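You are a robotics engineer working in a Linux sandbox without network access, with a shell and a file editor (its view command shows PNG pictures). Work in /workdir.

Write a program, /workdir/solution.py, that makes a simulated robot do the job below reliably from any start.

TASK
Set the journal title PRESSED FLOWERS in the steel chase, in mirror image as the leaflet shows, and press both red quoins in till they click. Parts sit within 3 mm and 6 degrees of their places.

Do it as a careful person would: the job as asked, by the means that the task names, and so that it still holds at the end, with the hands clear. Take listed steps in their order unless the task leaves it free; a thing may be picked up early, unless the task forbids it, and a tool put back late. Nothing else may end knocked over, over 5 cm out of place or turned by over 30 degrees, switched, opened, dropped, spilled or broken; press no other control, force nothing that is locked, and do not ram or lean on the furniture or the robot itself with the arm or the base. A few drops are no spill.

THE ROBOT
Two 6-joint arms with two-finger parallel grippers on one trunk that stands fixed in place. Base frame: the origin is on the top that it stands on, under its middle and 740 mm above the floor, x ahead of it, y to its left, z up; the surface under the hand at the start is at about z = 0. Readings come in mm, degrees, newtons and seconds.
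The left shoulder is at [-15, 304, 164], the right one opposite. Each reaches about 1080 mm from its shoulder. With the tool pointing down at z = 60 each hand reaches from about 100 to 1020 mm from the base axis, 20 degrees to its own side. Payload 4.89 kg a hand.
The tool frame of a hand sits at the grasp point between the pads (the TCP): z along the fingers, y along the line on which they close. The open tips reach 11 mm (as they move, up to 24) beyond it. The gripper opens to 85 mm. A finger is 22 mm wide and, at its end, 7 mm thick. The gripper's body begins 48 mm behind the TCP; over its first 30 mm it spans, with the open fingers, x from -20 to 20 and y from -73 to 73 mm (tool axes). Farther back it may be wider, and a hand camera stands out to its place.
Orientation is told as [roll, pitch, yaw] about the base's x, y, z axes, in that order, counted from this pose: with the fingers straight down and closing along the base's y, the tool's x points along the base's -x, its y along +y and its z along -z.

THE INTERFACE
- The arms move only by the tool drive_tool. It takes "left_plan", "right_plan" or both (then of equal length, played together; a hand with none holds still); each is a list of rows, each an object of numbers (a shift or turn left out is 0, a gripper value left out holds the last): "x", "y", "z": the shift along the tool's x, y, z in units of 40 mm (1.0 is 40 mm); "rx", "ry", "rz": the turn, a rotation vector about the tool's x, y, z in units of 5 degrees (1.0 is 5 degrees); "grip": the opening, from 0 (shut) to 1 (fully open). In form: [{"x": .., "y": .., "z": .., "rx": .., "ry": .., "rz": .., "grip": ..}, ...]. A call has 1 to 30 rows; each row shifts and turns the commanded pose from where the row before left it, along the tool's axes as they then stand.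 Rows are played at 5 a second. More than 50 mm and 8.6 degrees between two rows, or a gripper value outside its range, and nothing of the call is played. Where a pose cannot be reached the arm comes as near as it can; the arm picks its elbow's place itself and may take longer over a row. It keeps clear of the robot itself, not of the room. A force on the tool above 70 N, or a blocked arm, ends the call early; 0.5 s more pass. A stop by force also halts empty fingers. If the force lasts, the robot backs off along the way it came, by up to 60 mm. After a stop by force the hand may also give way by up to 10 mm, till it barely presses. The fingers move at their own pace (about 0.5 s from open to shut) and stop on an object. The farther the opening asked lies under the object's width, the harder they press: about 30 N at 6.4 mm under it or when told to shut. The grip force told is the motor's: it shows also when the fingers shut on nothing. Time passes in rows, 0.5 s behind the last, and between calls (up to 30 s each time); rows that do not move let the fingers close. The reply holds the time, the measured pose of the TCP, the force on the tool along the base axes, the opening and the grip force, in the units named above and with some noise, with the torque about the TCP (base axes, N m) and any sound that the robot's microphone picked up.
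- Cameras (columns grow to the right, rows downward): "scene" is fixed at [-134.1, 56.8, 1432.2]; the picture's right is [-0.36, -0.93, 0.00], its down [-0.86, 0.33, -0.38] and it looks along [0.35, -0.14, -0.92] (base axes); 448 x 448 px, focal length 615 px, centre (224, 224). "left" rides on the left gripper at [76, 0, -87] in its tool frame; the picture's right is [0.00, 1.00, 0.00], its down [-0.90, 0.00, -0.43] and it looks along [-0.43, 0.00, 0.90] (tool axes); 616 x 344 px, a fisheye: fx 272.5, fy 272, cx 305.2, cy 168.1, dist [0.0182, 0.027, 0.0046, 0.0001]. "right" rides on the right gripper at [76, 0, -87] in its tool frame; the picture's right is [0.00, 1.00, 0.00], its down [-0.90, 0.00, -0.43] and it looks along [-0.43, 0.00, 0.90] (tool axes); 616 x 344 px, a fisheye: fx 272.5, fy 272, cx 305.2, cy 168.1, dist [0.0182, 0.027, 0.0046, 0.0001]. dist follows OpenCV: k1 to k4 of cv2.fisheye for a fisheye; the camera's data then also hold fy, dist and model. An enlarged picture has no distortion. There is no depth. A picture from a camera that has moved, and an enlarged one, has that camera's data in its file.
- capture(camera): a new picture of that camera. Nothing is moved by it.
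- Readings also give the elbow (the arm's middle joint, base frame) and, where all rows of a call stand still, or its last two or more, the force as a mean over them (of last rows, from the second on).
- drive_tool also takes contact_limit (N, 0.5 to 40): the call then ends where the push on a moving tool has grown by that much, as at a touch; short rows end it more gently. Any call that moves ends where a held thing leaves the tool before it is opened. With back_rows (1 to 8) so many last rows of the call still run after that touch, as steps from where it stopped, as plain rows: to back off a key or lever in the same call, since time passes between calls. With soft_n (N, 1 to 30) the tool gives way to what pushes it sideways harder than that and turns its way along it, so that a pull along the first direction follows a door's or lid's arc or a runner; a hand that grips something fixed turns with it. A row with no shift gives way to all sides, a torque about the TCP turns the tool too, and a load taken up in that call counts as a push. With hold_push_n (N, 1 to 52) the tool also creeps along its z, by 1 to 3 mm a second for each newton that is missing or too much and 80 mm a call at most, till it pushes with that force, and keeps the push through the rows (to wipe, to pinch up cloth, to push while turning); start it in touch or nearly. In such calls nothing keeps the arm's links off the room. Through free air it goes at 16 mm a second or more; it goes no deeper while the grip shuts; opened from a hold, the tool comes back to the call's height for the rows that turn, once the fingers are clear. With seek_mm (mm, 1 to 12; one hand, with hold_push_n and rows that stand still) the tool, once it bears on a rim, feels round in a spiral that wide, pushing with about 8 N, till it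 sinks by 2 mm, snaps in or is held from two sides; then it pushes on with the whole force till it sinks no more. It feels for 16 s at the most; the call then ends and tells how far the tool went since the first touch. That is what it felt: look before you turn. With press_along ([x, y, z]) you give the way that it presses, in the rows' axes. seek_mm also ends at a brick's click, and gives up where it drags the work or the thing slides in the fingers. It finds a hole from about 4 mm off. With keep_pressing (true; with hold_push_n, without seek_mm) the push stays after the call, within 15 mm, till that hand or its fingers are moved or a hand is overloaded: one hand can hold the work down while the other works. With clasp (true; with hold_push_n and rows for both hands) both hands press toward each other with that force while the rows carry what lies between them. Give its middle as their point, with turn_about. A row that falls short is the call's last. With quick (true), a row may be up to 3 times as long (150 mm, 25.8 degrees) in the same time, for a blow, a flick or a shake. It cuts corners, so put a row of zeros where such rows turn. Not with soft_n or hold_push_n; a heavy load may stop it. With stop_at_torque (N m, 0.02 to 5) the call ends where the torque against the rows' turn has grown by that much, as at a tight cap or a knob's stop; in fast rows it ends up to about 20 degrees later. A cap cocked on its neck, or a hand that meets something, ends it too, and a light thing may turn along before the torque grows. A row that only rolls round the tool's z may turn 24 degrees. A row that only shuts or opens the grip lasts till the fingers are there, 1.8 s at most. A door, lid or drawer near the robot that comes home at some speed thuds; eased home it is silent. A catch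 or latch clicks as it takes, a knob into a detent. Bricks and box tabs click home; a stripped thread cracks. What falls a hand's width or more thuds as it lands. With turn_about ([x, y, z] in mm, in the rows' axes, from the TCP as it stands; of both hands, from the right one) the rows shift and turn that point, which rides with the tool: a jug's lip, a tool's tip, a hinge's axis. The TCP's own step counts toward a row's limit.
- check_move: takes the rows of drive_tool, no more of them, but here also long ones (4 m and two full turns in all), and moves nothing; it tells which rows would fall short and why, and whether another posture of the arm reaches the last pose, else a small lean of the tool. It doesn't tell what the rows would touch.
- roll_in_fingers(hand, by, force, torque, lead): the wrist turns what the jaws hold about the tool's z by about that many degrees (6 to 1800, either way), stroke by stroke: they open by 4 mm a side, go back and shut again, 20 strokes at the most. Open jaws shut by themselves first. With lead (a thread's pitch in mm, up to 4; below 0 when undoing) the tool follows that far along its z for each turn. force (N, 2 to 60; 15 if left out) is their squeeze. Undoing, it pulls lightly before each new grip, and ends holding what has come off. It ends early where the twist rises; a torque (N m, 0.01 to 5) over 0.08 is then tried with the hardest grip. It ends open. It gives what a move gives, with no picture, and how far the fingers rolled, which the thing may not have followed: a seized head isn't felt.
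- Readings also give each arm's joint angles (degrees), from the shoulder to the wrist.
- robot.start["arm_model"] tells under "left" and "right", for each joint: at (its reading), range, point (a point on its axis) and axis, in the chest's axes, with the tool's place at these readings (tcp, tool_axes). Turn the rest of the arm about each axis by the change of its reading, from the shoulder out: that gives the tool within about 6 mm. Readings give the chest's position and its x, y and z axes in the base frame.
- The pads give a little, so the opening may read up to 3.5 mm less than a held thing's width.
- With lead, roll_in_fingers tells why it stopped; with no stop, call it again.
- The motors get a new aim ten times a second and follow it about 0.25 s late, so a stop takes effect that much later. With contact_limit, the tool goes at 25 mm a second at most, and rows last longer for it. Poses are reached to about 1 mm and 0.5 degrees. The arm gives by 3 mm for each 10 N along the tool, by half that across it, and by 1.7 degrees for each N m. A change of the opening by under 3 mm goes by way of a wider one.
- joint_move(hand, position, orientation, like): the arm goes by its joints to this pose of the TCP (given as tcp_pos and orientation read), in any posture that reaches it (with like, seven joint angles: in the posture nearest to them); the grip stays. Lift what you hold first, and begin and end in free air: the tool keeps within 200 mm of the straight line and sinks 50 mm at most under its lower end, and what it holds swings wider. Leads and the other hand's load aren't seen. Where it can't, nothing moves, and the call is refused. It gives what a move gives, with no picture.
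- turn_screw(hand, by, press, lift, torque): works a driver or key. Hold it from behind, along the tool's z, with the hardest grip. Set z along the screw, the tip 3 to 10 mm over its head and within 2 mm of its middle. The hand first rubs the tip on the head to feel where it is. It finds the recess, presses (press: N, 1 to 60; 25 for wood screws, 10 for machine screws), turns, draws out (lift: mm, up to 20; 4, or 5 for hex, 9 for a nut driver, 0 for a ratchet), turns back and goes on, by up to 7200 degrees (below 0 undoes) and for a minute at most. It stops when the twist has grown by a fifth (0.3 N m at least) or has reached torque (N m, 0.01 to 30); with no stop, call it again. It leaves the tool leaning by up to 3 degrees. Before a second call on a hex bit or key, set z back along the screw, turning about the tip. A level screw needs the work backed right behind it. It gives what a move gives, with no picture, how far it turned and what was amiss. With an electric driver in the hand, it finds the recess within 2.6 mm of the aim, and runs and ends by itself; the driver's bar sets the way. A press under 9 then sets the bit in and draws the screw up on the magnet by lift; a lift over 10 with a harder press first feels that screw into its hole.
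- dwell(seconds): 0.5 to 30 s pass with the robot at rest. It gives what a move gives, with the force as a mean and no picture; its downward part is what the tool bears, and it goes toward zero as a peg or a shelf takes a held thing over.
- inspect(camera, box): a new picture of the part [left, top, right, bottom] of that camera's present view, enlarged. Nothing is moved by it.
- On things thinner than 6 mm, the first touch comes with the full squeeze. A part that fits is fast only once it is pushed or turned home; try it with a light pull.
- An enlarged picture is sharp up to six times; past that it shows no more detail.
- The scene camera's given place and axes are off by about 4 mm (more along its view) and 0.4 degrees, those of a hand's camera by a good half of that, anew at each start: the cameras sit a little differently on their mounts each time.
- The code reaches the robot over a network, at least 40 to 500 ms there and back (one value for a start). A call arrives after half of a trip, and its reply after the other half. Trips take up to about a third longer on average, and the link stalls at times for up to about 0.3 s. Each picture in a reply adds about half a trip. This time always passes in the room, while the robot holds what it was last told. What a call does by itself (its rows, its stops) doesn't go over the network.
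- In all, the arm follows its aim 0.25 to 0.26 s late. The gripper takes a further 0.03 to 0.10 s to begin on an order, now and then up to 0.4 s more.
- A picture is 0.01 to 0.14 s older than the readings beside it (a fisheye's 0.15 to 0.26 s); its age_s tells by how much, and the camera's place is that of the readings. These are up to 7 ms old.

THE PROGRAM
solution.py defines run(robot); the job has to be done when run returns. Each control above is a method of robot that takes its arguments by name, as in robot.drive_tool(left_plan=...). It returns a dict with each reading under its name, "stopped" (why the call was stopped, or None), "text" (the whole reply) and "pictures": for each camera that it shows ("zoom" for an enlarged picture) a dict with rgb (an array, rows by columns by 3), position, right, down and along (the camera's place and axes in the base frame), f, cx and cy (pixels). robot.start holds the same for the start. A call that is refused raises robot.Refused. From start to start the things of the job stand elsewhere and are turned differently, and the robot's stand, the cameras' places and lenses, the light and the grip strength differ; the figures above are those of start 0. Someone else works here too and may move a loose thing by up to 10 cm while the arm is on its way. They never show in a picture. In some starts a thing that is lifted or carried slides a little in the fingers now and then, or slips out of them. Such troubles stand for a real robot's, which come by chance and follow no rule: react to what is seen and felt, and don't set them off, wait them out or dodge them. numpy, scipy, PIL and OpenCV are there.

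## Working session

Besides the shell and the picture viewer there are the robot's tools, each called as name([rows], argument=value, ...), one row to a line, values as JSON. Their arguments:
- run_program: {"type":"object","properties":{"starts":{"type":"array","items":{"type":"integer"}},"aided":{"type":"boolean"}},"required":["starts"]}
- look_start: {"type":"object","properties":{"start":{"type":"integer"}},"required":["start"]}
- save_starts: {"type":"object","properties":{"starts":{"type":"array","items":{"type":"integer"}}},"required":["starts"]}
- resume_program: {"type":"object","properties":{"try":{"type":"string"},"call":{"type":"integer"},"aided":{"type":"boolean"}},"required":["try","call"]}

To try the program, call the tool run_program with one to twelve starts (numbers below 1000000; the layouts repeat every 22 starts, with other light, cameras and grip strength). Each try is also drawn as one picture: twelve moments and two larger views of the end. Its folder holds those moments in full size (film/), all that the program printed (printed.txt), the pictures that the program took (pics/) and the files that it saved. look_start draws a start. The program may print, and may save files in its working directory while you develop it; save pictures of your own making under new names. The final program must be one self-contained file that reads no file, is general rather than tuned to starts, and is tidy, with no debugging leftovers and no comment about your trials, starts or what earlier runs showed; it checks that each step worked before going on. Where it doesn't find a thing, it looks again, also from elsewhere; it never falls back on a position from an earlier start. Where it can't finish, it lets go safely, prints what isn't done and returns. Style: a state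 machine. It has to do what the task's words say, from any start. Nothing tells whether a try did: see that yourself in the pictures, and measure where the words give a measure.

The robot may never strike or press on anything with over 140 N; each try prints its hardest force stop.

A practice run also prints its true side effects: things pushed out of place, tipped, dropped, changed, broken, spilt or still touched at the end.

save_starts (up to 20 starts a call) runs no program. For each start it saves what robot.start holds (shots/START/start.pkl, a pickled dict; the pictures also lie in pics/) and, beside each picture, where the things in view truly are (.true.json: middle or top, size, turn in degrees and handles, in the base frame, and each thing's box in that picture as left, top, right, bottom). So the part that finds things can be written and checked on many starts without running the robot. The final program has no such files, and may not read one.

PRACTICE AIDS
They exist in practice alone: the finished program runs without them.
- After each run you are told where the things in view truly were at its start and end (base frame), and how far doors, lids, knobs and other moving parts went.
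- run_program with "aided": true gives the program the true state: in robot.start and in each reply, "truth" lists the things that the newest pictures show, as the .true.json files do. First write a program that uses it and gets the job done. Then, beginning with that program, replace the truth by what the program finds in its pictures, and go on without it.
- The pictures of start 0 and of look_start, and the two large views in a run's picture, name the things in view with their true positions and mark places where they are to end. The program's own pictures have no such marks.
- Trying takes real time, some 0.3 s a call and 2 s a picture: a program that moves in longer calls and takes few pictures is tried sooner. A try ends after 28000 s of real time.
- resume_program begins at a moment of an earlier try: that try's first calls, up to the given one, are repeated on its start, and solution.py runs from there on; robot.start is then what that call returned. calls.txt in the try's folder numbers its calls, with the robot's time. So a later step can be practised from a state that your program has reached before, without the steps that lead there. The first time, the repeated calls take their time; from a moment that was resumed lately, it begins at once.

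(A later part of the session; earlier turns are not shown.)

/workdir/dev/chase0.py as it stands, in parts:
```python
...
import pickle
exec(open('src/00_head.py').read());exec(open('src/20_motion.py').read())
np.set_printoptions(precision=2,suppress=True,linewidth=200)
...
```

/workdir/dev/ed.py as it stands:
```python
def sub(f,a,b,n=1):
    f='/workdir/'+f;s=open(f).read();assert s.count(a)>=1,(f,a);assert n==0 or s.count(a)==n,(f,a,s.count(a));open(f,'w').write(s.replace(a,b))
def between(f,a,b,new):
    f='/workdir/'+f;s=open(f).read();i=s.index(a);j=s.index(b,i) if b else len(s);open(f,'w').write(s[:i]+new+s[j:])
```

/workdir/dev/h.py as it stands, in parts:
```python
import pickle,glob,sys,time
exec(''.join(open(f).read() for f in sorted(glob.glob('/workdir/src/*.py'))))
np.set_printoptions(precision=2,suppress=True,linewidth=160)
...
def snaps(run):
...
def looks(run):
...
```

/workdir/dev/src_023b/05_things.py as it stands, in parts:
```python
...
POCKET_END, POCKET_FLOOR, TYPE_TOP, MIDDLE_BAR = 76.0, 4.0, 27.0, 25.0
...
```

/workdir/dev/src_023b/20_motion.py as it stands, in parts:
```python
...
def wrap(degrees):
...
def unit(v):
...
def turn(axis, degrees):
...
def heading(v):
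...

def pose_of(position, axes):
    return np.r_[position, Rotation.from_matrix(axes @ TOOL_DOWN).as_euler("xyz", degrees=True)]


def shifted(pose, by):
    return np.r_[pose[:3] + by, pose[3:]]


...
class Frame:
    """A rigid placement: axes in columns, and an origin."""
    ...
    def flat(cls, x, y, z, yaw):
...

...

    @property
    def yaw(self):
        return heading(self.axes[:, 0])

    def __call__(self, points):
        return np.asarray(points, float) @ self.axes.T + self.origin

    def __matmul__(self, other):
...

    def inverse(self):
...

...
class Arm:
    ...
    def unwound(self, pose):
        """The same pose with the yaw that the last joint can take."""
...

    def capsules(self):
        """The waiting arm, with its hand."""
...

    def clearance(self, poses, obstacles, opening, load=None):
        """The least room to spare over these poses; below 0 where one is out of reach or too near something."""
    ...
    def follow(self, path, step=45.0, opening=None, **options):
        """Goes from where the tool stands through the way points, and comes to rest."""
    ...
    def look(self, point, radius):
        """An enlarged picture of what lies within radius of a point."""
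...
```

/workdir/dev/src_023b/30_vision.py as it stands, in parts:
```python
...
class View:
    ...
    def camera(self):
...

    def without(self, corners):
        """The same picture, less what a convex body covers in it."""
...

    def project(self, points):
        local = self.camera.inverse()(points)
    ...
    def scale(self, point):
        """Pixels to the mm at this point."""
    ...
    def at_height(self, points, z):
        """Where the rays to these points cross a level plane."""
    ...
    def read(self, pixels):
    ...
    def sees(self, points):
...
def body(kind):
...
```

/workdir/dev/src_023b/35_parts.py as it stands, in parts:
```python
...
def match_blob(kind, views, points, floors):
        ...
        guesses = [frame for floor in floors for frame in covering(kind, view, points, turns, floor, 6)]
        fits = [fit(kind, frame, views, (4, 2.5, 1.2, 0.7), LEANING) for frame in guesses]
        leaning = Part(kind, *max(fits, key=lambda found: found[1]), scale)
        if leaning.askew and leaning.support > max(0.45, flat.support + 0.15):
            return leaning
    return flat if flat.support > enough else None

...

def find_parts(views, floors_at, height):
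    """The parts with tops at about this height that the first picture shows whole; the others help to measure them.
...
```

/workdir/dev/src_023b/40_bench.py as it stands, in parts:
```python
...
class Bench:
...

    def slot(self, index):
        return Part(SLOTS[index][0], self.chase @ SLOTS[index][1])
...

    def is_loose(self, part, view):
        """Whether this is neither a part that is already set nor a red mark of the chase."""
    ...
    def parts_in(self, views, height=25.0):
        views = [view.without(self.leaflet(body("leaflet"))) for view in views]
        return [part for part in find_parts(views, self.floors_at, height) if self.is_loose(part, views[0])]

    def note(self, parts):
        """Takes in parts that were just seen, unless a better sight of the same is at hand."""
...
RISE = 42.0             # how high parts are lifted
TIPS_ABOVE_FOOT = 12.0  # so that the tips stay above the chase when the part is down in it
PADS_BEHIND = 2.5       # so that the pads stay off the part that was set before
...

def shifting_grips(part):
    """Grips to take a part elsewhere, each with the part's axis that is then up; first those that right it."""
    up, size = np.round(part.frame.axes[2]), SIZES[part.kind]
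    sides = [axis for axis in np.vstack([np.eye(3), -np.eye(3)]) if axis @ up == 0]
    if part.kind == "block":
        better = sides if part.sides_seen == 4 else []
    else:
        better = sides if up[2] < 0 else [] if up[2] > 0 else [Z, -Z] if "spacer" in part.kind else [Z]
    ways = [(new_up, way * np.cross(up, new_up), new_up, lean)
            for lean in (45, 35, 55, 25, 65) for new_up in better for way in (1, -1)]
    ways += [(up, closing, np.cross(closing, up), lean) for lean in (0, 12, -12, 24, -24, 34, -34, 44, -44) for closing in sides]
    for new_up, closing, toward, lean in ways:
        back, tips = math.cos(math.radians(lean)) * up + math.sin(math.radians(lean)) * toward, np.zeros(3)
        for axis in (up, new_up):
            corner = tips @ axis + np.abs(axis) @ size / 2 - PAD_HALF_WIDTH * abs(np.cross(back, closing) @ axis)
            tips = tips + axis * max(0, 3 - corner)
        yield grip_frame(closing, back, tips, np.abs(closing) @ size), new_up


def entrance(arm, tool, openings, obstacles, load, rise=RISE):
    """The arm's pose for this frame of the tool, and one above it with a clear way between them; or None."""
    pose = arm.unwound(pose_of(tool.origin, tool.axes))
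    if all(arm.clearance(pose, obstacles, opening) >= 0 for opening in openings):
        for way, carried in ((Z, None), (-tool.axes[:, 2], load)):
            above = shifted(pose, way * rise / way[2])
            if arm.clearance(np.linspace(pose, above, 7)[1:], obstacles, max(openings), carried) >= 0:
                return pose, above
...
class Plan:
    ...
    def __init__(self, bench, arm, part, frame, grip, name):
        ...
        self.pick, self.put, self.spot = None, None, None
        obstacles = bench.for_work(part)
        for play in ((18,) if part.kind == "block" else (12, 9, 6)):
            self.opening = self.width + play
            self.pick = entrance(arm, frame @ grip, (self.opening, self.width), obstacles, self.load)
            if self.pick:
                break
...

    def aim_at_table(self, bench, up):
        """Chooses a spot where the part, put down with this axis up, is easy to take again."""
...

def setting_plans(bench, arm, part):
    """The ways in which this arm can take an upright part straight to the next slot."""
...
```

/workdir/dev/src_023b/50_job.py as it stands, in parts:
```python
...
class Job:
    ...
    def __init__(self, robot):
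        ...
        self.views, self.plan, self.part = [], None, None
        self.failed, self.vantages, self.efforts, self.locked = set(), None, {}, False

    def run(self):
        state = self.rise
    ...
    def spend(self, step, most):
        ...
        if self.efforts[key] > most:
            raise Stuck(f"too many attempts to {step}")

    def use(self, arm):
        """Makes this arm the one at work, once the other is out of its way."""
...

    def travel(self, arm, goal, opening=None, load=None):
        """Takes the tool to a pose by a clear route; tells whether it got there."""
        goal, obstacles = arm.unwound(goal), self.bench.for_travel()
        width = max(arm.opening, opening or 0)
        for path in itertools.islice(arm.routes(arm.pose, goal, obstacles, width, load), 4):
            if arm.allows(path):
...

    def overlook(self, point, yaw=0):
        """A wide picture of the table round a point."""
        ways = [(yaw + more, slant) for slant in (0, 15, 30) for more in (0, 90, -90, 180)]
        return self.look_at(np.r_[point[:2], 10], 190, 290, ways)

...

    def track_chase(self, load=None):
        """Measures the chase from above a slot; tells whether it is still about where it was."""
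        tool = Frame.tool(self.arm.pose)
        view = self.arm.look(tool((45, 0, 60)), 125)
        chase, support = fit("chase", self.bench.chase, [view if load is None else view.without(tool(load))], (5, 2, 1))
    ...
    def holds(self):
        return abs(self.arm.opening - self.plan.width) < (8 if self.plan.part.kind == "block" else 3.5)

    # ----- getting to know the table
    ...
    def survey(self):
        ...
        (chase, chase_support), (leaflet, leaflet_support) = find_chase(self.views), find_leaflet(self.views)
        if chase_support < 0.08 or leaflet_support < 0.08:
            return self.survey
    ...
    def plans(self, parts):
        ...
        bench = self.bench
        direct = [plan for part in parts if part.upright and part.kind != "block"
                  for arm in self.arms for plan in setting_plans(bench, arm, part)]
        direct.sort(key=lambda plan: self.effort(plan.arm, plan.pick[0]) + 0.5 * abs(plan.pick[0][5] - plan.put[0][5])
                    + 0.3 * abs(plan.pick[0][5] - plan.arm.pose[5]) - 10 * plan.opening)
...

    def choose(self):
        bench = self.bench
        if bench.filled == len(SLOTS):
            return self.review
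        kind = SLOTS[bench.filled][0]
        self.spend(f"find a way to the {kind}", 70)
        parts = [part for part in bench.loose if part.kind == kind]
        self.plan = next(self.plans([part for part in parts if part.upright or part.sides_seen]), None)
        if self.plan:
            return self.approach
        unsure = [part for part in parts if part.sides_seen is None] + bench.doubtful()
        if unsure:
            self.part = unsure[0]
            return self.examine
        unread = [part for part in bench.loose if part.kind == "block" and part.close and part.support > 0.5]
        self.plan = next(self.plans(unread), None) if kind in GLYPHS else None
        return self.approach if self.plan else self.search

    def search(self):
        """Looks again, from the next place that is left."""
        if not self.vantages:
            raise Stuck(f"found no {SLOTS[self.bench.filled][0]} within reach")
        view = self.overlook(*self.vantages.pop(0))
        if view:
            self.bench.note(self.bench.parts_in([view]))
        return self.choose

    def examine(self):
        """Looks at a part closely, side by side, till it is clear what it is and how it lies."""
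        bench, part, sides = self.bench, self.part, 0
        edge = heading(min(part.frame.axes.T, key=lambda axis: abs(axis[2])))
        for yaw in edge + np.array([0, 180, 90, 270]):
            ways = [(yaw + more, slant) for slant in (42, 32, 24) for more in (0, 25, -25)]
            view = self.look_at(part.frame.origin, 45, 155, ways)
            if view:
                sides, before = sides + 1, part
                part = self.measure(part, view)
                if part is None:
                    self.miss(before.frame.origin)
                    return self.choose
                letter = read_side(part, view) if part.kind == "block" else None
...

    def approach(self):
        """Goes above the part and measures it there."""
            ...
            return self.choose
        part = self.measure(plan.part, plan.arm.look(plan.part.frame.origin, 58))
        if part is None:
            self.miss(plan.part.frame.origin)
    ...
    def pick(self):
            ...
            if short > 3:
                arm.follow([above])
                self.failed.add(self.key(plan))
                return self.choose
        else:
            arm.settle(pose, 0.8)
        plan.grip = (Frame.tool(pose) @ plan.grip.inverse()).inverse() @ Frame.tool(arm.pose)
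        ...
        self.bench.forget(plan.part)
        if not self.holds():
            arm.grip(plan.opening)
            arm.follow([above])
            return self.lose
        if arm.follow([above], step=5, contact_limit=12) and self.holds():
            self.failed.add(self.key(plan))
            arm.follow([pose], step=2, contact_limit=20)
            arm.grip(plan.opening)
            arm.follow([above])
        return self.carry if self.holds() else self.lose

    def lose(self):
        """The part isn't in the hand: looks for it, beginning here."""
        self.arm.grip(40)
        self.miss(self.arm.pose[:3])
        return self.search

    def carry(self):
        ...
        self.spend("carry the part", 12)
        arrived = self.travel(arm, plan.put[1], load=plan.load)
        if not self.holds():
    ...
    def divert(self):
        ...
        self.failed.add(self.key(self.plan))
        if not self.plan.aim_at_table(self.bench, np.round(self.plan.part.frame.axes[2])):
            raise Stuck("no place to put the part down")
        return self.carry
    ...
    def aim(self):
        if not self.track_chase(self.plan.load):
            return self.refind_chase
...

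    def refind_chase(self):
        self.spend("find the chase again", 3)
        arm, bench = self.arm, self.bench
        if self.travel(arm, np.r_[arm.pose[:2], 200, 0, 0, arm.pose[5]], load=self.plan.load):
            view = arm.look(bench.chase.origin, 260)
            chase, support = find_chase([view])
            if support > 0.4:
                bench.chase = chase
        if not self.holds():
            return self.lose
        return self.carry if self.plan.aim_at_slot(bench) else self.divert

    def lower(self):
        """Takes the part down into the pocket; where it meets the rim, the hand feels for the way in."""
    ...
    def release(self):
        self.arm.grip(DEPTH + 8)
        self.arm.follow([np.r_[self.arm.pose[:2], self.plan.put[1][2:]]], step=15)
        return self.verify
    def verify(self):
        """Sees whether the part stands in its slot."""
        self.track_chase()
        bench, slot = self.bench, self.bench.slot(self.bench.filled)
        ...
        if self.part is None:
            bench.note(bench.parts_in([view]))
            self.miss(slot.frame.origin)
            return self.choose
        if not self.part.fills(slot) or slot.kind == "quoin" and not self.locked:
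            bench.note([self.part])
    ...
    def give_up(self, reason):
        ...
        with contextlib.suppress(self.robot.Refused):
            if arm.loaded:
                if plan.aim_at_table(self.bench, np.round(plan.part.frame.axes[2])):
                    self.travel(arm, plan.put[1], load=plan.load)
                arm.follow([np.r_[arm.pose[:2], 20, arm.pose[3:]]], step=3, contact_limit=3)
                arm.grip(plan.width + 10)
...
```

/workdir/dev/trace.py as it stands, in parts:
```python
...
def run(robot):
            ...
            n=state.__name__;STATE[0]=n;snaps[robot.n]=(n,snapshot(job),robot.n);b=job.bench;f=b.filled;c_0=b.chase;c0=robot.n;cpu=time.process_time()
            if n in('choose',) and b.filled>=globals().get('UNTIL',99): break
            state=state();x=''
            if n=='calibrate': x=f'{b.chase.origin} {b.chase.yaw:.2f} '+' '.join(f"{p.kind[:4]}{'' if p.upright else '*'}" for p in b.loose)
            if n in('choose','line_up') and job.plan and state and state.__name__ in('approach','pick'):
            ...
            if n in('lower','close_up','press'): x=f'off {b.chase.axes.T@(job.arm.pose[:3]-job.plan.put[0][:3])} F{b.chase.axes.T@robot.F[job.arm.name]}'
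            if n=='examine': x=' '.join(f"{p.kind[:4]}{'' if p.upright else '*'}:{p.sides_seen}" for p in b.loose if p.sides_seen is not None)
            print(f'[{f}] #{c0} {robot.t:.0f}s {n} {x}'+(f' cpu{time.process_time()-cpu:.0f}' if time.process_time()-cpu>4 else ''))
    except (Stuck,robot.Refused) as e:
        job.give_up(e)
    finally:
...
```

```bash
cd /workdir && cat > dev/reg.py <<'EOF'
# regression of find_parts on survey views: usage reg.py out.pkl runs...
exec(open('dev/h.py').read())
out={}
for r in sys.argv[2:]:
    L=looks(r);S=snaps(r);J=[s[1] for s in S.values() if s[0]=='choose']
    if not J: continue
    b=J[0].bench;b.loose=[];t=time.time()
    b.note([p for v in L if v.state=='survey' for p in b.parts_in([v])])
    out[r]=[(p.kind,p.frame.origin,p.frame.axes[2],p.support) for p in b.loose]
    print(r,len(b.loose),' '.join(sorted(p.kind[:4]+('' if p.upright else '*') for p in b.loose)),round(time.time()-t),flush=True)
pickle.dump(out,open(sys.argv[1],'wb'))
EOF
(python3 dev/reg.py /tmp/a1.pkl runs/023_start{1,2,4,5} & python3 dev/reg.py /tmp/a2.pkl runs/023_start{9,10,11,14,15}; wait)
cat > /tmp/e1.py <<'EOF'
exec(open('/workdir/dev/ed.py').read())
P='src/35_parts.py';B='src/40_bench.py';J='src/50_job.py';V='src/30_vision.py'
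between(V,'    def without(self, corners):','    def project(','''    def without(self, *bodies):
        """The same picture, less what these convex bodies, each given by its corners, cover in it."""
        view = copy.copy(self)
        view.free = self.free.copy()
        for corners in bodies:
            cv2.fillConvexPoly(view.free, cv2.convexHull(self.project(corners).astype(np.int32)), 0)
        return view

''')
between(P,'def find_parts(',None,'''def find_parts(views, floors_at, height, set_parts):
    """The parts with tops at about this height that the first picture shows whole; the others help to measure them.

    floors_at tells at what heights a part may stand at a point.
    """
    view = views[0]
    plane = Frame.flat(*view.at_height(view.camera((0, 0, 100)), height), 0)
    half = round(min(480 / view.scale(plane.origin), 300))
    logs, seen = view.flattened(plane, (half, half))
    logs, parts = logs - view.arm.table, []

    def points_of(mask):
        rows, columns = np.nonzero(mask)
        return plane(np.c_[columns - half, rows - half, 0 * rows])

    def take(part):
        if part and view.sees(part.corners) and all(other.distance(part.frame.origin) > 9 for other in parts):
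            parts.append(part)

    ink = cv2.morphologyEx(logs[..., 0].astype(np.float32), cv2.MORPH_BLACKHAT, disc(7))
    warm = cv2.dilate(((logs[..., 0] - logs[..., 2] > 0.1) & (logs[..., 0] > -0.3)).astype(np.uint8), disc(5))
    inky = cv2.GaussianBlur(np.clip(ink - 0.15, 0, 0.6) * warm * seen, (0, 0), 5)
    for point in points_of((inky == ndimage.maximum_filter(inky, 11)) & (inky > 0.06)):
        if floors_at(point) and all(part.distance(point) > 9 for part in parts):
            take(read_letter(view, point, floors_at(point)))
    for kind, mask in colour_masks(cv2.GaussianBlur(logs, (0, 0), 0.7)).items():
        wooden = kind == "block"
        alike = [part.corners for part in parts + wooden * set_parts if kind in CONFUSED.get(part.kind, CONFUSED["block"])]
        rest = [each.without(*alike) for each in views]
        mask = cv2.morphologyEx(mask.astype(np.uint8), cv2.MORPH_CLOSE, disc(7 if wooden else 3))
        mask &= cv2.erode(rest[0].flattened(plane, (half, half))[1].astype(np.uint8), disc(3))
        count, labels = cv2.connectedComponents(cv2.morphologyEx(mask, cv2.MORPH_OPEN, disc(11 if wooden else 7)))
        for label in range(1, count):
            points = points_of(labels == label)
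            if 150 < len(points) < 1500 and floors_at(points.mean(0)):
                take(match_blob(kind, rest, points, floors_at(points.mean(0))))
    return parts
''')
sub(P,'''        alike = [part.corners for part in parts + wooden * set_parts if kind in CONFUSED.get(part.kind, CONFUSED["block"])]
''','''        alike = parts + set_parts if wooden else parts if kind == "narrow spacer" else []
''')
sub(P,"each.without(*alike)","each.without(*(part.corners for part in alike))")
sub(B,"""        return [part for part in find_parts(views, self.floors_at, height) if self.is_loose(part, views[0])]""",
"""        parts = find_parts(views, self.floors_at, height, self.set_parts())
        return [part for part in parts if self.is_loose(part, views[0])]""")
EOF
python3 /tmp/e1.py; echo; (python3 dev/reg.py /tmp/b1.pkl runs/023_start{1,2,4,5} & python3 dev/reg.py /tmp/b2.pkl runs/023_start{9,10,11,14,15}; wait); python3 dev/t11.py
```

```text
runs/023_start10 20 B D E E E F L O P R R S S S T W narr quoi quoi wide 13

runs/023_start10 20 B D E E E F L O P R R S S S T W narr quoi quoi wide 17
chase [257.58  43.7    0.  ] -90.51098654468119 0.8958325825581054
407 search [('block', array([227.52,  79.64,  24.5 ]), array([0., 0., 1.]), np.float64(0.48))] 5.3
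410 examine [('block', array([229.47,  80.32,  20.83]), array([ 0.02, -0.59, -0.81]), np.float64(0.66))] 2.3
chase [257.44  44.     0.  ] -90.44653211438546 0.9296750738050847
418 search [('block', array([225.78,  80.2 ,  25.  ]), array([0., 1., 0.]), np.float64(0.51))] 4.7
421 examine [('block', array([229.43,  80.4 ,  20.79]), array([0.02, 0.59, 0.81]), np.float64(0.67))] 1.5
chase [257.28  43.8    0.  ] -90.4473018791817 0.8843959049152793
429 search [('block', array([225.38,  79.63,  15.5 ]), array([0., 0., 1.]), np.float64(0.45))] 3.4
432 examine [('block', array([229.47,  80.35,  20.61]), array([-0.02, -0.59,  0.81]), np.float64(0.67))] 1.6
chase [257.47  43.84   0.  ] -90.44622156134547 0.8921597051479212
440 search [('block', array([227.95,  79.96,  24.5 ]), array([0., 0., 1.]), np.float64(0.49))] 3.5
443 examine [('block', array([229.67,  80.56,  20.67]), array([-0.03, -0.59,  0.81]), np.float64(0.69))] 1.6
```

```bash
cd /workdir && ls -la runs/023_start1 runs/023_start5 | head -40; python3 dev/reg.py /tmp/a1.pkl runs/023_start5; echo rc $?; free -m; df -h /workdir | tail -1
```

```text
runs/023_start1:
total 49148
drwxr-xr-x  4 agent agent     4096 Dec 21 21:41 .
drwxr-xr-x 44 agent agent     4096 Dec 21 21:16 ..
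-rw-r--r--  1 agent agent    13256 Jan  1  1970 calls.txt
drwxr-xr-x  2 agent agent     4096 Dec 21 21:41 film
-rw-r--r--  1 agent agent  1112980 Jan  1  1970 film.png
-rw-r--r--  1 agent agent 45768793 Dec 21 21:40 looks.pkl
drwxr-xr-x  2 agent agent    12288 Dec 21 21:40 pics
-rw-r--r--  1 agent agent       32 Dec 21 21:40 printed.txt
-rw-r--r--  1 agent agent  3294322 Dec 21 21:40 snaps.pkl
-rw-r--r--  1 agent agent    80700 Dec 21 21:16 solution.py
-rw-r--r--  1 agent agent    15974 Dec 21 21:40 trace.txt

runs/023_start5:
total 43372
drwxr-xr-x  4 agent agent     4096 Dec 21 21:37 .
drwxr-xr-x 44 agent agent     4096 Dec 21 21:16 ..
-rw-r--r--  1 agent agent    12264 Jan  1  1970 calls.txt
drwxr-xr-x  2 agent agent     4096 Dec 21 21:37 film
-rw-r--r--  1 agent agent  1072156 Jan  1  1970 film.png
-rw-r--r--  1 agent agent 40106213 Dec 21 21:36 looks.pkl
drwxr-xr-x  2 agent agent    12288 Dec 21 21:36 pics
-rw-r--r--  1 agent agent       32 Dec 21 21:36 printed.txt
-rw-r--r--  1 agent agent  3091200 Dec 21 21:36 snaps.pkl
-rw-r--r--  1 agent agent    80700 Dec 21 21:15 solution.py
-rw-r--r--  1 agent agent    14202 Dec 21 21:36 trace.txt
rc 0
               total        used        free      shared  buff/cache   available
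Mem:            3987         495        3213          13         494        3491
Swap:              0           0           0
/dev/vda        252G  4.0G   78G   5% /
```

```bash
cd /workdir && sed -i "s/if s\[0\]=='choose'/if s[0] in ('choose','approach','examine','search')/" dev/reg.py && sed -i "s#glob.glob('/workdir/src/\*.py')#glob.glob('/workdir/'+__import__('os').environ.get('SRC','src')+'/*.py')#" dev/h.py && (SRC=dev/src_023b python3 dev/reg.py /tmp/a.pkl runs/023_start{1,2,4,5,9,11,14,15} > /tmp/a.txt & python3 dev/reg.py /tmp/b.pkl runs/023_start{1,2,4,5,9,11,14,15} > /tmp/b.txt; wait); cat /tmp/a.txt; echo; cat /tmp/b.txt
```

```text
runs/023_start1 19 B D E E E F L O P R S S S T W narr quoi quoi wide 26
runs/023_start2 20 B D E E E F L O P R R S S S T W narr quoi quoi wide 27
runs/023_start4 20 B D E E E F O P R R S S S T W bloc narr quoi quoi wide 33
runs/023_start5 20 B D E E E F O P R R S S S T W bloc narr quoi quoi wide 22
runs/023_start9 20 B D E E E F L O P R R S S S T W narr quoi quoi wide 25
runs/023_start11 20 B D E E E F L O P R R S S S T W narr quoi quoi wide 25
runs/023_start14 20 B D E E E F L O P R R S S S T W narr quoi quoi wide 27
runs/023_start15 20 B D E E E F L O P R R S S S T W narr quoi quoi wide 21

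runs/023_start1 19 B D E E E F L O P R S S S T W narr quoi quoi wide 29
runs/023_start2 20 B D E E E F L O P R R S S S T W narr quoi quoi wide 29
runs/023_start4 20 B D E E E F O P R R S S S T W bloc narr quoi quoi wide 32
runs/023_start5 20 B D E E E F O P R R S S S T W bloc narr quoi quoi wide 27
runs/023_start9 20 B D E E E F L O P R R S S S T W narr quoi quoi wide 24
runs/023_start11 20 B D E E E F L O P R R S S S T W narr quoi quoi wide 27
runs/023_start14 20 B D E E E F L O P R R S S S T W narr quoi quoi wide 30
runs/023_start15 20 B D E E E F L O P R R S S S T W narr quoi quoi wide 17
```

```bash
cd /workdir && cat > dev/t13.py <<'EOF'
exec(open('dev/h.py').read())
for r in (1,2,4,5,9,11,14,15):
    L=looks(f'runs/023_start{r}');o=[]
    def red(v,p,h=4):
        lg,seen=v.flattened(Frame.flat(*p,0),(h,h));return np.percentile((lg-v.arm.table)[...,0],(25,50,75))
    b=[v for v in L if v.state=='approach'][0].job.bench
    pat=[red(v,b.chase((-69,y,4))) for v in L if v.state=='calibrate' for y in (25,-25)]
    v=L[-1];bb=v.job.bench;q=[red(v,bb.slot(i).frame.origin) for i in (16,17)]
    ql=[red(v,p.frame.origin) for p in b.loose if p.kind=='quoin' for v in L if v.state=='survey' and v.sees(p.corners)]
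    print(r,'patch median',np.array(pat)[:,1].round(1),'set',np.array(q)[:,1],'loose',np.array(ql)[:,1].round(1))
EOF
python3 dev/t13.py
```

```text
1 patch median [0.2 0.1 0.4 0.4 0.4 0.4 0.1 0.  0.3 0.3 0.3 0.3] set [0.39 0.5 ] loose [0.6 0.6 0.7 0.2 0.6 0.6]
2 patch median [-0.2 -0.3  0.1 -0.2 -0.3 -0.3 -0.  -0.4  0.2 -0.   0.2 -0. ] set [0.59 0.58] loose [0.4 0.5 0.7 0.7 0.8]
4 patch median [-0.2 -0.2  0.   0.2  0.3  0.2  0.1  0.3 -0.   0.2  0.   0.1] set [0.56 0.67] loose [0.4 0.6 0.6]
5 patch median [-0.4 -0.2 -0.1 -0.3  0.1 -0.3  0.2  0.3  0.4  0.3  0.4  0.4] set [0.63 0.5 ] loose [0.8 0.7 0.7 0.6]
9 patch median [-0.1  0.  -0.5 -0.4  0.   0.1 -0.1 -0.2 -0.4 -0.5  0.1  0. ] set [0.59 0.38] loose [0.7 0.5 0.6 0.6 0.6 0.6]
11 patch median [-0.   0.1  0.5  0.5  0.5  0.5  0.3  0.3  0.1  0.2  0.2  0.1] set [0.79 0.8 ] loose [0.7 0.3 0.7 0.6]
14 patch median [0.3 0.3 0.5 0.5 0.5 0.5 0.2 0.3 0.3 0.3 0.3 0.2] set [0.84 0.83] loose [0.7 0.8 0.7 0.5]
15 patch median [0.1 0.3 0.4 0.4 0.5 0.5 0.2 0.2 0.2 0.2 0.1 0.1] set [0.5  0.54] loose [0.7 0.7 0.8]
```

```bash
cd /workdir && cat > /tmp/e2.py <<'EOF'
exec(open('/workdir/dev/ed.py').read())
P='src/35_parts.py';B='src/40_bench.py';J='src/50_job.py';V='src/30_vision.py'
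sub(P,'''    @property
    def trust(self):''','''    @property
    def vague(self):
        """Whether it is unknown how wide it will be between the fingers."""
        return self.askew or self.kind == "block"

    @property
    def trust(self):''')
sub(P,'''        fits = [fit(kind, frame, views, (4, 2.5, 1.2, 0.7), LEANING) for frame in guesses]
        leaning = Part(kind, *max(fits, key=lambda found: found[1]), scale)
        if leaning.askew and leaning.support > max(0.45, flat.support + 0.15):
            return leaning
''','''        parts = [Part(kind, *fit(kind, frame, views, (4, 2.5, 1.2, 0.7), LEANING), scale) for frame in guesses]
        for part in sorted(parts, key=lambda part: -part.support):
            if part.support > max(0.45, flat.support + 0.15) and part.corners[:, 2].min() > floors[0] - 3:
                return part
''')
between(B,'    def is_loose(','    def note(','''    def on_chase(self, part):
        return self.chase_box(0).distance(part.frame.origin * (1, 1, 0) + Z) < 5

    def is_loose(self, part, views):
        """Whether this is neither a part that is already set nor a red mark of the chase."""
        if part.frame.origin[2] < TYPE_TOP and any(other.distance(part.frame.origin) < 7 for other in self.set_parts()):
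            return False
        x, y, _ = self.chase.inverse()(views[0].at_height(part.frame.origin, POCKET_FLOOR + 3))
        at_mark = part.kind == "quoin" and -100 < x < -55 and abs(abs(y) - ROWS[0][0]) < 14
        return not at_mark or len(views) > 1 and part.support > 0.5

    def parts_in(self, views, height=25.0):
        views = [view.without(self.leaflet(body("leaflet"))) for view in views]
        parts = find_parts(views, self.floors_at, height, self.set_parts())
        return [part for part in parts if self.is_loose(part, views)]

''')
sub(B,"TIPS_ABOVE_FOOT = 12.0 ","TIPS_ABOVE_FOOT = 12.5 ")
between(B,'def shifting_grips(','def entrance(','''def shifting_grips(part):
    """Grips to take a part elsewhere, each with the way in the part that is then up; first those that right it."""
    up, size = part.frame.axes[2], SIZES[part.kind]
    if not part.askew:
        up = np.round(up)
    normals = sorted(np.vstack([np.eye(3), -np.eye(3)]), key=lambda normal: abs(normal @ up))
    sides = [unit(normal - (normal @ up) * up) for normal in normals[:4]]
    if part.vague:
        better = sides if part.sides_seen == 4 and not part.askew else []
    else:
        better = sides if up[2] < 0 else [] if up[2] > 0 else [Z, -Z] if "spacer" in part.kind else [Z]
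    ways = [(new_up, way * np.cross(up, new_up), new_up, lean, 0, 0)
            for lean in (45, 35, 55, 25, 65) for new_up in better for way in (1, -1)]
    variants = itertools.product((0, 12, -12, 24, -24, 34, -34, 44, -44), (0, 4.5, 8), (0, 6, -6))
    ways += [(up, closing, np.cross(closing, up), *variant)
             for variant in sorted(variants, key=lambda variant: np.abs(variant) @ (1, 3, 2)) for closing in sides]
    for new_up, closing, toward, lean, higher, aside in ways:
        back = math.cos(math.radians(lean)) * up + math.sin(math.radians(lean)) * toward
        tips = (higher - 3 * part.askew) * up + aside * toward
        for axis in (up, new_up):
            corner = tips @ axis + np.abs(axis) @ size / 2 - PAD_HALF_WIDTH * abs(np.cross(back, closing) @ axis)
            tips = tips + axis * max(0, 3 - corner)
        yield grip_frame(closing, back, tips, np.abs(closing) @ size), new_up


''')
sub(B,'''        obstacles = bench.for_work(part)
        for play in ((18,) if part.kind == "block" else (12, 9, 6)):
            self.opening = self.width + play
            self.pick = entrance(arm, frame @ grip, (self.opening, self.width), obstacles, self.load)
''','''        obstacles, narrowest = bench.for_work(part), SIZES[part.kind].min() if part.vague else self.width
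        for play in (18, 12, 8) if part.vague else (12, 9, 6):
            self.opening = self.width + play
            self.pick = entrance(arm, frame @ grip, (self.opening, narrowest), obstacles, self.load)
''')
between(B,'    def aim_at_table(','def setting_plans(','''    def aim_at_table(self, bench, up, handy):
        """Chooses a spot to put the part down with this way up; if handy, one from which it can go to its slot."""
        kind, obstacles, arms = self.part.kind, bench.for_work(self.part), (self.arm, self.arm.other)
        across = unit(np.cross(self.grip.axes[:, 1], up))
        rest, height = np.array([across, np.cross(up, across), up]), np.abs(up) @ SIZES[kind] / 2
        handy = handy and up[2] > 0.99 and kind == bench.due
        for spot in bench.free_spots(self.part):
            for yaw in sorted(range(0, 360, 30), key=lambda yaw: abs(wrap(yaw - self.pick[0][5]))):
                self.spot = Frame(turn("z", yaw) @ rest, spot + height * Z)
                tool, placed = self.spot @ self.grip, Part(kind, self.spot)
                self.put = entrance(self.arm, tool, (self.width + 10, self.width), obstacles, self.load)
                if self.put and (not handy or any(setting_plans(bench, arms, placed))):
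                    return self.put
        return None


''')
between(B,'def setting_plans(',None,'''def setting_plans(bench, arms, part):
    """The ways to take an upright part straight to the next slot."""
    for arm, frame, (i, grip) in itertools.product(arms, twins(part), enumerate(setting_grips(part.kind))):
        plan = Plan(bench, arm, part, frame, grip, (arm.name, i, *np.round((frame @ grip).axes[:2, 0]).tolist()))
        if plan.pick and plan.aim_at_slot(bench):
            yield plan


def shifting_plans(bench, arms, part):
    """The ways to take a part to a spot of the table."""
    in_vain = 0
    for (grip, up), arm in itertools.product(shifting_grips(part), arms):
        tool = part.frame @ grip
        plan = Plan(bench, arm, part, part.frame, grip, (arm.name, *np.round(tool.axes[:2, ::2] * 2).ravel().tolist()))
        if plan.pick and plan.aim_at_table(bench, up, handy=in_vain < 4 or not bench.on_chase(part)):
            yield plan
        elif plan.pick:
            in_vain += 1
        if in_vain > 8:
            return


def room_at_slots(bench, arms, chase):
    """The room that a hand has to spare at the tightest of the empty slots, if the chase lies there."""
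    def room(arm, tool):
        pose = arm.pose_for(tool)
        return arm.clearance([pose, shifted(pose, RISE * Z)], bench.room(-50), DEPTH + 8)

    return min(max(room(arm, chase @ frame @ grip) for arm in arms for grip in setting_grips(kind))
               for kind, frame in SLOTS[bench.filled:])


def drawing_plans(bench, arms, leeway):
    """The ways (arm, grip, shift) to draw the chase by its middle bar to where the hands have room, shortest first."""
    obstacles = bench.room(1.5) + [part.box(3) for part in bench.loose + bench.set_parts()]
    grips = [grip_frame(way, Z, (x, 0, POCKET_FLOOR + 3), MIDDLE_BAR)
             for x in (0, -20, 20, -40, 40, -55, 55) for way in (Y, -Y)]
    for length in range(15, leeway + 1, 15):
        shifts = length * turn("z", np.arange(0, 360, 30)[:, None])[..., 0]
        rooms = [room_at_slots(bench, arms, Frame(np.eye(3), shift) @ bench.chase) for shift in shifts]
        for room, shift in sorted(zip(rooms, shifts), key=lambda option: -option[0]):
            if room > 7 and all(bench.chase_box(0).distance(part.corners - shift).min() > 2
                                for part in bench.loose if not bench.on_chase(part)):
                for grip, arm in itertools.product(grips, arms):
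                    way_in = entrance(arm, bench.chase @ grip, (MIDDLE_BAR + 14, MIDDLE_BAR), obstacles, None)
                    if way_in and arm.clearance(shifted(way_in[0], shift), bench.room(1.5), MIDDLE_BAR + 14) >= 0:
                        yield arm, grip, shift
''')
sub(B,'''    def slot(self, index):''','''    @property
    def due(self):
        return SLOTS[self.filled][0]

    def slot(self, index):''')
sub(B,"arm.unwound(pose_of(tool.origin, tool.axes))","arm.pose_for(tool)")
sub(J,"arm.unwound(pose_of(tool.origin, tool.axes))","arm.pose_for(tool)")
M='src/20_motion.py'
between(M,'def pose_of(','def shifted(','')
sub(M,'''    def capsules(self):''','''    def pose_for(self, tool):
        return self.unwound(np.r_[tool.origin, Rotation.from_matrix(tool.axes @ TOOL_DOWN).as_euler("xyz", degrees=True)])

    def capsules(self):''')

sub(J,'''        self.failed, self.vantages, self.efforts, self.locked = set(), None, {}, False
''','''        self.failed, self.vantages, self.efforts, self.locked = set(), None, {}, False
        self.leeway = 45                # how far the chase may still be drawn from its place
''')
sub(J,'''    def travel(self, arm, goal, opening=None, load=None):
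        """Takes the tool to a pose by a clear route; tells whether it got there."""
        goal, obstacles = arm.unwound(goal), self.bench.for_travel()
        width = max(arm.opening, opening or 0)
''','''    def load(self, arm):
        return self.plan.load if arm.loaded and self.plan else None

    def travel(self, arm, goal, opening=None):
        """Takes the tool to a pose by a clear route, setting an empty hand's opening; tells whether it got there."""
        goal, obstacles, load = arm.unwound(goal), self.bench.for_travel(), self.load(arm)
        opening = opening if load is None else None
        width = max(arm.opening, opening or 0)
''')
sub(J,'''    def overlook(self, point, yaw=0):''','''    def overlook(self, point, yaw, arms=None):''')
sub(J,"190, 290, ways)","190, 290, ways, arms)")
sub(J,'''    def track_chase(self, load=None):
        """Measures the chase from above a slot; tells whether it is still about where it was."""
        tool = Frame.tool(self.arm.pose)
''','''    def track_chase(self):
        """Measures the chase from just above it; tells whether it is still about where it was."""
        tool, load = Frame.tool(self.arm.pose), self.load(self.arm)
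''')
sub(J,'''        return abs(self.arm.opening - self.plan.width) < (8 if self.plan.part.kind == "block" else 3.5)
''','''        return self.arm.loaded and (self.plan.part.vague or abs(self.arm.opening - self.plan.width) < 3.5)

    def aim_at_table(self):
        plan = self.plan
        return any(plan.aim_at_table(self.bench, plan.part.frame.axes[2], handy) for handy in (True, False))
''')
sub(J,"if chase_support < 0.08 or leaflet_support < 0.08:","if chase_support < 0.03 or leaflet_support < 0.08:")
sub(J,'''        direct = [plan for part in parts if part.upright and part.kind != "block"
                  for arm in self.arms for plan in setting_plans(bench, arm, part)]
''','''        direct = [plan for part in parts if part.upright and part.kind == bench.due
                  for plan in setting_plans(bench, self.arms, part)]
''')
between(J,'    def choose(self):','    def approach(self):','''    def choose(self):
        """Picks the next thing to do. What has fallen on the chase comes first."""
        bench = self.bench
        if bench.filled == len(SLOTS):
            return self.review
        self.spend(f"find a way to the {bench.due}", 60)
        if room_at_slots(bench, self.arms, bench.chase) < (0 if bench.filled or not self.leeway else 5):
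            return self.draw_chase
        strays = [part for part in bench.loose if bench.on_chase(part)]
        due = [part for part in bench.loose if part.kind == bench.due]
        unread = [part for part in bench.loose if part.kind == "block" and part.close and part.support > 0.45]
        for to_move, to_examine in (([], strays), ([part for part in strays if part.close], []),
                                    ([part for part in due if part.upright or part.sides_seen], due + bench.doubtful()),
                                    (unread if bench.due in GLYPHS else [], [])):
            self.plan = next(self.plans(to_move), None)
            self.part = next((part for part in to_examine if part.sides_seen is None), None)
            if self.plan or self.part:
                return self.approach if self.plan else self.examine
        return self.search

    def draw_chase(self):
        """Draws the chase a little way out of a place where the hands can't work on it."""
        bench = self.bench
        arm, grip, shift = next(drawing_plans(bench, self.arms, self.leeway), (None,) * 3)
        if arm is None:
            self.leeway = 0
            if room_at_slots(bench, self.arms, bench.chase) < 0:
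                raise Stuck("the hands have no room at the chase")
            return self.choose
        self.spend("draw the chase clear", 4)
        self.use(arm)
        if not self.travel(arm, shifted(arm.pose_for(bench.chase @ grip), RISE * Z), MIDDLE_BAR + 14):
            return self.choose
        if not self.track_chase():
            return self.refind_chase
        if not arm.follow([arm.pose_for(bench.chase @ grip)], step=5, contact_limit=6):
            arm.grip(0)
            start = arm.pose
            arm.follow([shifted(start, shift)], step=3, contact_limit=30)
            arm.grip(MIDDLE_BAR + 14)
            bench.chase = Frame(np.eye(3), (arm.pose - start)[:3] * (1, 1, 0)) @ bench.chase
            self.leeway -= round(np.linalg.norm(shift))
        arm.follow([shifted(arm.pose, RISE * Z)], step=15)
        return self.choose if self.track_chase() else self.refind_chase

    def search(self):
        """Looks again, from the next place that is left."""
        if not self.vantages:
            raise Stuck(f"found no {self.bench.due} within reach")
        view = self.overlook(*self.vantages.pop(0))
        if view:
            self.bench.note(self.bench.parts_in([view]))
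        return self.choose

    def examine(self):
        """Looks at a part closely, side by side, till it is clear what it is and how it lies."""
        bench, part, sides = self.bench, self.part, 0
        edge = heading(min(part.frame.axes.T, key=lambda axis: abs(axis[2])))
        for yaw in edge + np.array([0, 180, 90, 270]):
            ways = [(yaw + more, slant) for slant in (42, 32, 24) for more in (0, 25, -25)]
            view = self.look_at(part.frame.origin, 45, 155, ways)
            seen = view and self.measure(part, view)
            if seen:
                sides, part = sides + 1, seen
                if part.kind == "block" and not part.askew:
                    part = read_side(seen, view) or seen
                    bench.forget(seen)
                if part.support > 0.5 and (part.kind != "block" or part.askew):
                    break
        part.sides_seen = sides
        if sides:
            bench.note([part])
        elif part not in bench.loose:
            self.miss(part.frame.origin)
        return self.choose

''')
sub(J,'''        part = self.measure(plan.part, plan.arm.look(plan.part.frame.origin, 58))
        if part is None:''','''        part = plan.part
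        if not part.askew:      # a leaning part stays as it was examined, since few sides show it well
            part = self.measure(part, plan.arm.look(part.frame.origin, 58))
        if part is None:''')
sub(J,'''                arm.follow([above])
                self.failed.add(self.key(plan))
                return self.choose
        else:''','''                arm.follow([above])
                self.failed.add(self.key(plan))
                plan.part.sides_seen = None
                return self.choose
        else:''')
sub(J,'''        if not self.holds():
            arm.grip(plan.opening)
            arm.follow([above])
            return self.lose
        if arm.follow([above], step=5, contact_limit=12) and self.holds():
            self.failed.add(self.key(plan))
            arm.follow([pose], step=2, contact_limit=20)
            arm.grip(plan.opening)
            arm.follow([above])
        return self.carry if self.holds() else self.lose
''','''        caught = self.holds() and arm.follow([above], step=5, contact_limit=12) and self.holds()
        if caught:
            arm.follow([pose], step=2, contact_limit=20)
            self.locked = plan.part.kind == "quoin" and plan.part.fills(self.bench.slot(self.bench.filled))
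            if self.locked:
                return self.release
        if self.holds() and not caught:
            return self.carry
        if caught or plan.part.askew:
            self.failed.add(self.key(plan))
        arm.grip(plan.opening)
        arm.follow([above])
        return self.lose
''')
sub(J,'''        self.arm.grip(40)
        self.miss(self.arm.pose[:3])
''','''        slot = self.bench.slot(self.bench.filled)
        if slot.distance(self.arm.pose) < 40:
            self.bench.note([Part(slot.kind if slot.kind in TOP_TINTS else "block", slot.frame, 0)])
        self.arm.grip(40)
        self.miss(self.arm.pose[:3])
''')
sub(J,"arrived = self.travel(arm, plan.put[1], load=plan.load)","arrived = self.travel(arm, plan.put[1])")
sub(J,'''        if not self.plan.aim_at_table(self.bench, np.round(self.plan.part.frame.axes[2])):
''','''        if not self.aim_at_table():
''')
sub(J,"self.track_chase(self.plan.load)","self.track_chase()")
between(J,'    def refind_chase(self):','    def lower(self):','''    def refind_chase(self):
        """Looks for the chase from higher up, each time from another side."""
        attempt, bench = self.spend("find the chase again", 4), self.bench
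        view = self.overlook(bench.chase.origin, self.arm.pose[5] + 60 * (attempt > 1), [self.arm])
        chase, support = find_chase([view]) if view else (None, 0)
        if support < 0.4:
            return self.refind_chase
        bench.chase = chase
        if not self.arm.loaded:
            return self.lose
        return self.carry if self.plan.aim_at_slot(bench) else self.divert

''')
sub(J,'''            raise Stuck(f"too many attempts to {step}")
''','''            raise Stuck(f"too many attempts to {step}")
        return self.efforts[key]
''')
sub(J,'''        self.arm.follow([np.r_[self.arm.pose[:2], self.plan.put[1][2:]]], step=15)''','''        self.arm.follow([shifted(self.arm.pose, (RISE - POCKET_FLOOR) * Z)], step=15)''')
sub(J,'''            bench.note(bench.parts_in([view]))
            self.miss(slot.frame.origin)
            return self.choose
''','''            return self.lose
''')
sub(J,'''                if plan.aim_at_table(self.bench, np.round(plan.part.frame.axes[2])):
                    self.travel(arm, plan.put[1], load=plan.load)
''','''                if self.aim_at_table():
                    self.travel(arm, plan.put[1])
''')
sub(J,"            if arm.loaded:\n                if self.aim","            if arm.loaded and plan:\n                if self.aim")
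EOF
python3 /tmp/e2.py && dev/build.sh && python3 -m pyflakes solution.py; grep -n "pose_of\|setting_plans" solution.py dev/trace.py
```

```text
solution.py:1104:                if self.put and (not handy or any(setting_plans(bench, arms, placed))):
solution.py:1109:def setting_plans(bench, arms, part):
solution.py:1330:                  for plan in setting_plans(bench, self.arms, part)]
python3.13: No module named pyflakes
```

```bash
cd /workdir && cat > /tmp/e3.py <<'EOF'
exec(open('/workdir/dev/ed.py').read())
J='src/50_job.py'
sub(J,'''                    part = read_side(seen, view) or seen
                    bench.forget(seen)
''','''                    part = read_side(part, view) or part
''')
T='dev/trace.py'
sub(T,'''            if n in('choose',) and b.filled>=globals().get('UNTIL',99): break
''','''            if n in('choose',) and b.filled>=globals().get('UNTIL',99): break
            if time.time()-t0>globals().get('LIMIT',3000): print('END by time limit');break
''')
sub(T,'''if p.sides_seen is not None)
''','''if p.sides_seen is not None)
            if n in('examine','search','put_down'): x+=' | '+' '.join(f"{p.kind[:4]}@{b.chase.inverse()(p.frame.origin).round(1)}up{p.frame.axes[2].round(1)}s{p.support:.2f}" for p in b.loose if b.on_chase(p) or not p.upright or p.kind=='block')
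            if n=='draw_chase' or n=='refind_chase': x=f'{b.chase.origin} {b.chase.yaw:.1f} leeway {job.leeway}'
''')
EOF
python3 /tmp/e3.py
cat > dev/drop.py <<'EOF'
LIMIT=3900
def HOOK(job):
    import random
    rnd=random.Random(int(abs(job.robot.start['pictures']['scene']['position'][0])*1000));done=set();carry=Job.carry
    def dropping(self):
        plan,arm,b=self.plan,self.arm,self.bench
        if not plan.spot and b.filled not in done:
            done.add(b.filled)
            if rnd.random()<(0.28 if plan.part.kind in GLYPHS else 0.6):
                r=rnd.choice((5,10,10,20,35));pose=plan.put[1]+np.r_[rnd.uniform(-r,r),rnd.uniform(-r,r),rnd.uniform(3,12),rnd.uniform(-5,5),rnd.uniform(-5,5),rnd.uniform(-r,r)]
                if self.travel(arm,pose):
                    print('DROP',plan.part.kind,b.chase.axes.T@(pose[:3]-plan.put[1][:3]));arm.grip(45);return self.lose
        return carry(self)
    dropping.__name__='carry';Job.carry=dropping
EOF
dev/dev.sh "$(cat dev/drop.py)"
cat > dev/t14.py <<'EOF'
exec(open('dev/h.py').read())
# planning checks offline
S=snaps('runs/023_start10');job=S[max(S)][1];b=job.bench;job.leeway=45
for a in job.arms: a.stance=a.park
L=[v for v in looks('runs/023_start10') if v.n in(410,413)]
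P=L[0].job.bench.parts_in(L,31);b.loose=[p for p in b.loose if not b.on_chase(p)]+P;P[0].sides_seen=1
job.efforts={};job.failed=set()
t=time.time();print(job.choose().__name__,time.time()-t);p=job.plan;print(p.pick,p.put,p.width,p.opening,p.spot.origin)
t=time.time();print(len(list(itertools.islice(job.plans(P),30))),time.time()-t)
for xy,yaw in (((141,3),90),((141,3),80),((160,30),140),((200,20),180),((400,0),0),((380,0),90)):
    b.chase=Frame.flat(*xy,0,yaw);b.filled=0;b.loose=[];t=time.time();r=room_at_slots(b,job.arms,b.chase);t1=time.time()-t
    d=next(drawing_plans(b,job.arms,45),None) if r<5 else None
    print(xy,yaw,round(r),round(t1,2),d and (d[0].name,d[1].origin,d[2]),round(time.time()-t,1))
EOF
python3 dev/t14.py; python3 -c "
import pickle;s=pickle.load(open('shots/3/start.pkl','rb'));print(s['pictures']['scene']['position'])"
```

```text
approach 0.49017810821533203
(array([229.47,  80.32,  41.18,   0.  ,   0.  , -86.92]), array([229.47,  80.32,  83.18,   0.  ,   0.  , -86.92])) (array([ 210.  , -140.  ,   36.88,    0.  ,   -0.  ,  -90.  ]), array([ 210.  , -140.  ,   78.88,    0.  ,   -0.  ,  -90.  ])) 33.187480097140785 51.187480097140785 [ 210.   -140.     16.53]
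30 5.178995370864868
(141, 3) 90 -11 0.41 None 14.7
(141, 3) 80 -13 0.34 None 13.5
(160, 30) 140 -21 0.41 None 15.6
(200, 20) 180 -8 0.64 ('left', array([ 0.  ,  0.  , 30.95]), array([30.,  0.,  0.])) 14.6
(400, 0) 0 -34 0.56 None 21.0
(380, 0) 90 2 0.64 ('left', array([ 0.  ,  0.  , 30.95]), array([-15.,   0.,   0.])) 7.5
[  11.8   77.7 1130.6]
```

```bash
cd /workdir && cat runs/023_start6/trace.txt | head -20; ls runs/023_start6/film; python3 dev/t10.py
```

```text
[0] #0 4s rise 
[0] #2 41s survey  cpu5
[0] #41 56s calibrate [194.12  18.85   0.  ] -99.17 
[0] #50 92s survey  cpu5
[0] #88 107s calibrate [141.36   3.14   0.  ] -94.56 
[0] #98 142s survey  cpu4
[0] #134 178s calibrate [141.53   3.34   0.  ] -94.59 
[0] #156 213s survey  cpu4
[0] #192 250s calibrate [141.44   3.18   0.  ] -94.63 
Not done (too many attempts to find the chase and the leaflet). Still to be set: P, R, E, S, S, E, D, wide spacer, F, L, O, W, E, R, S, narrow spacer, quoin, quoin
END filled 0 real 476s
00_0s.png
01_21s.png
02_38s.png
03_60s.png
04_76s.png
05_96s.png
06_108s.png
07_132s.png
08_156s.png
09_188s.png
10_223s.png
11_260s.pngTraceback (most recent call last):
  File "/workdir/dev/t10.py", line 17, in <module>
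    tool=s.frame@Frame.flat(-3,0,0,0)@g;pose=arm.unwound(pose_of(tool.origin,tool.axes))
                                                         ^^^^^^^
NameError: name 'pose_of' is not defined
```

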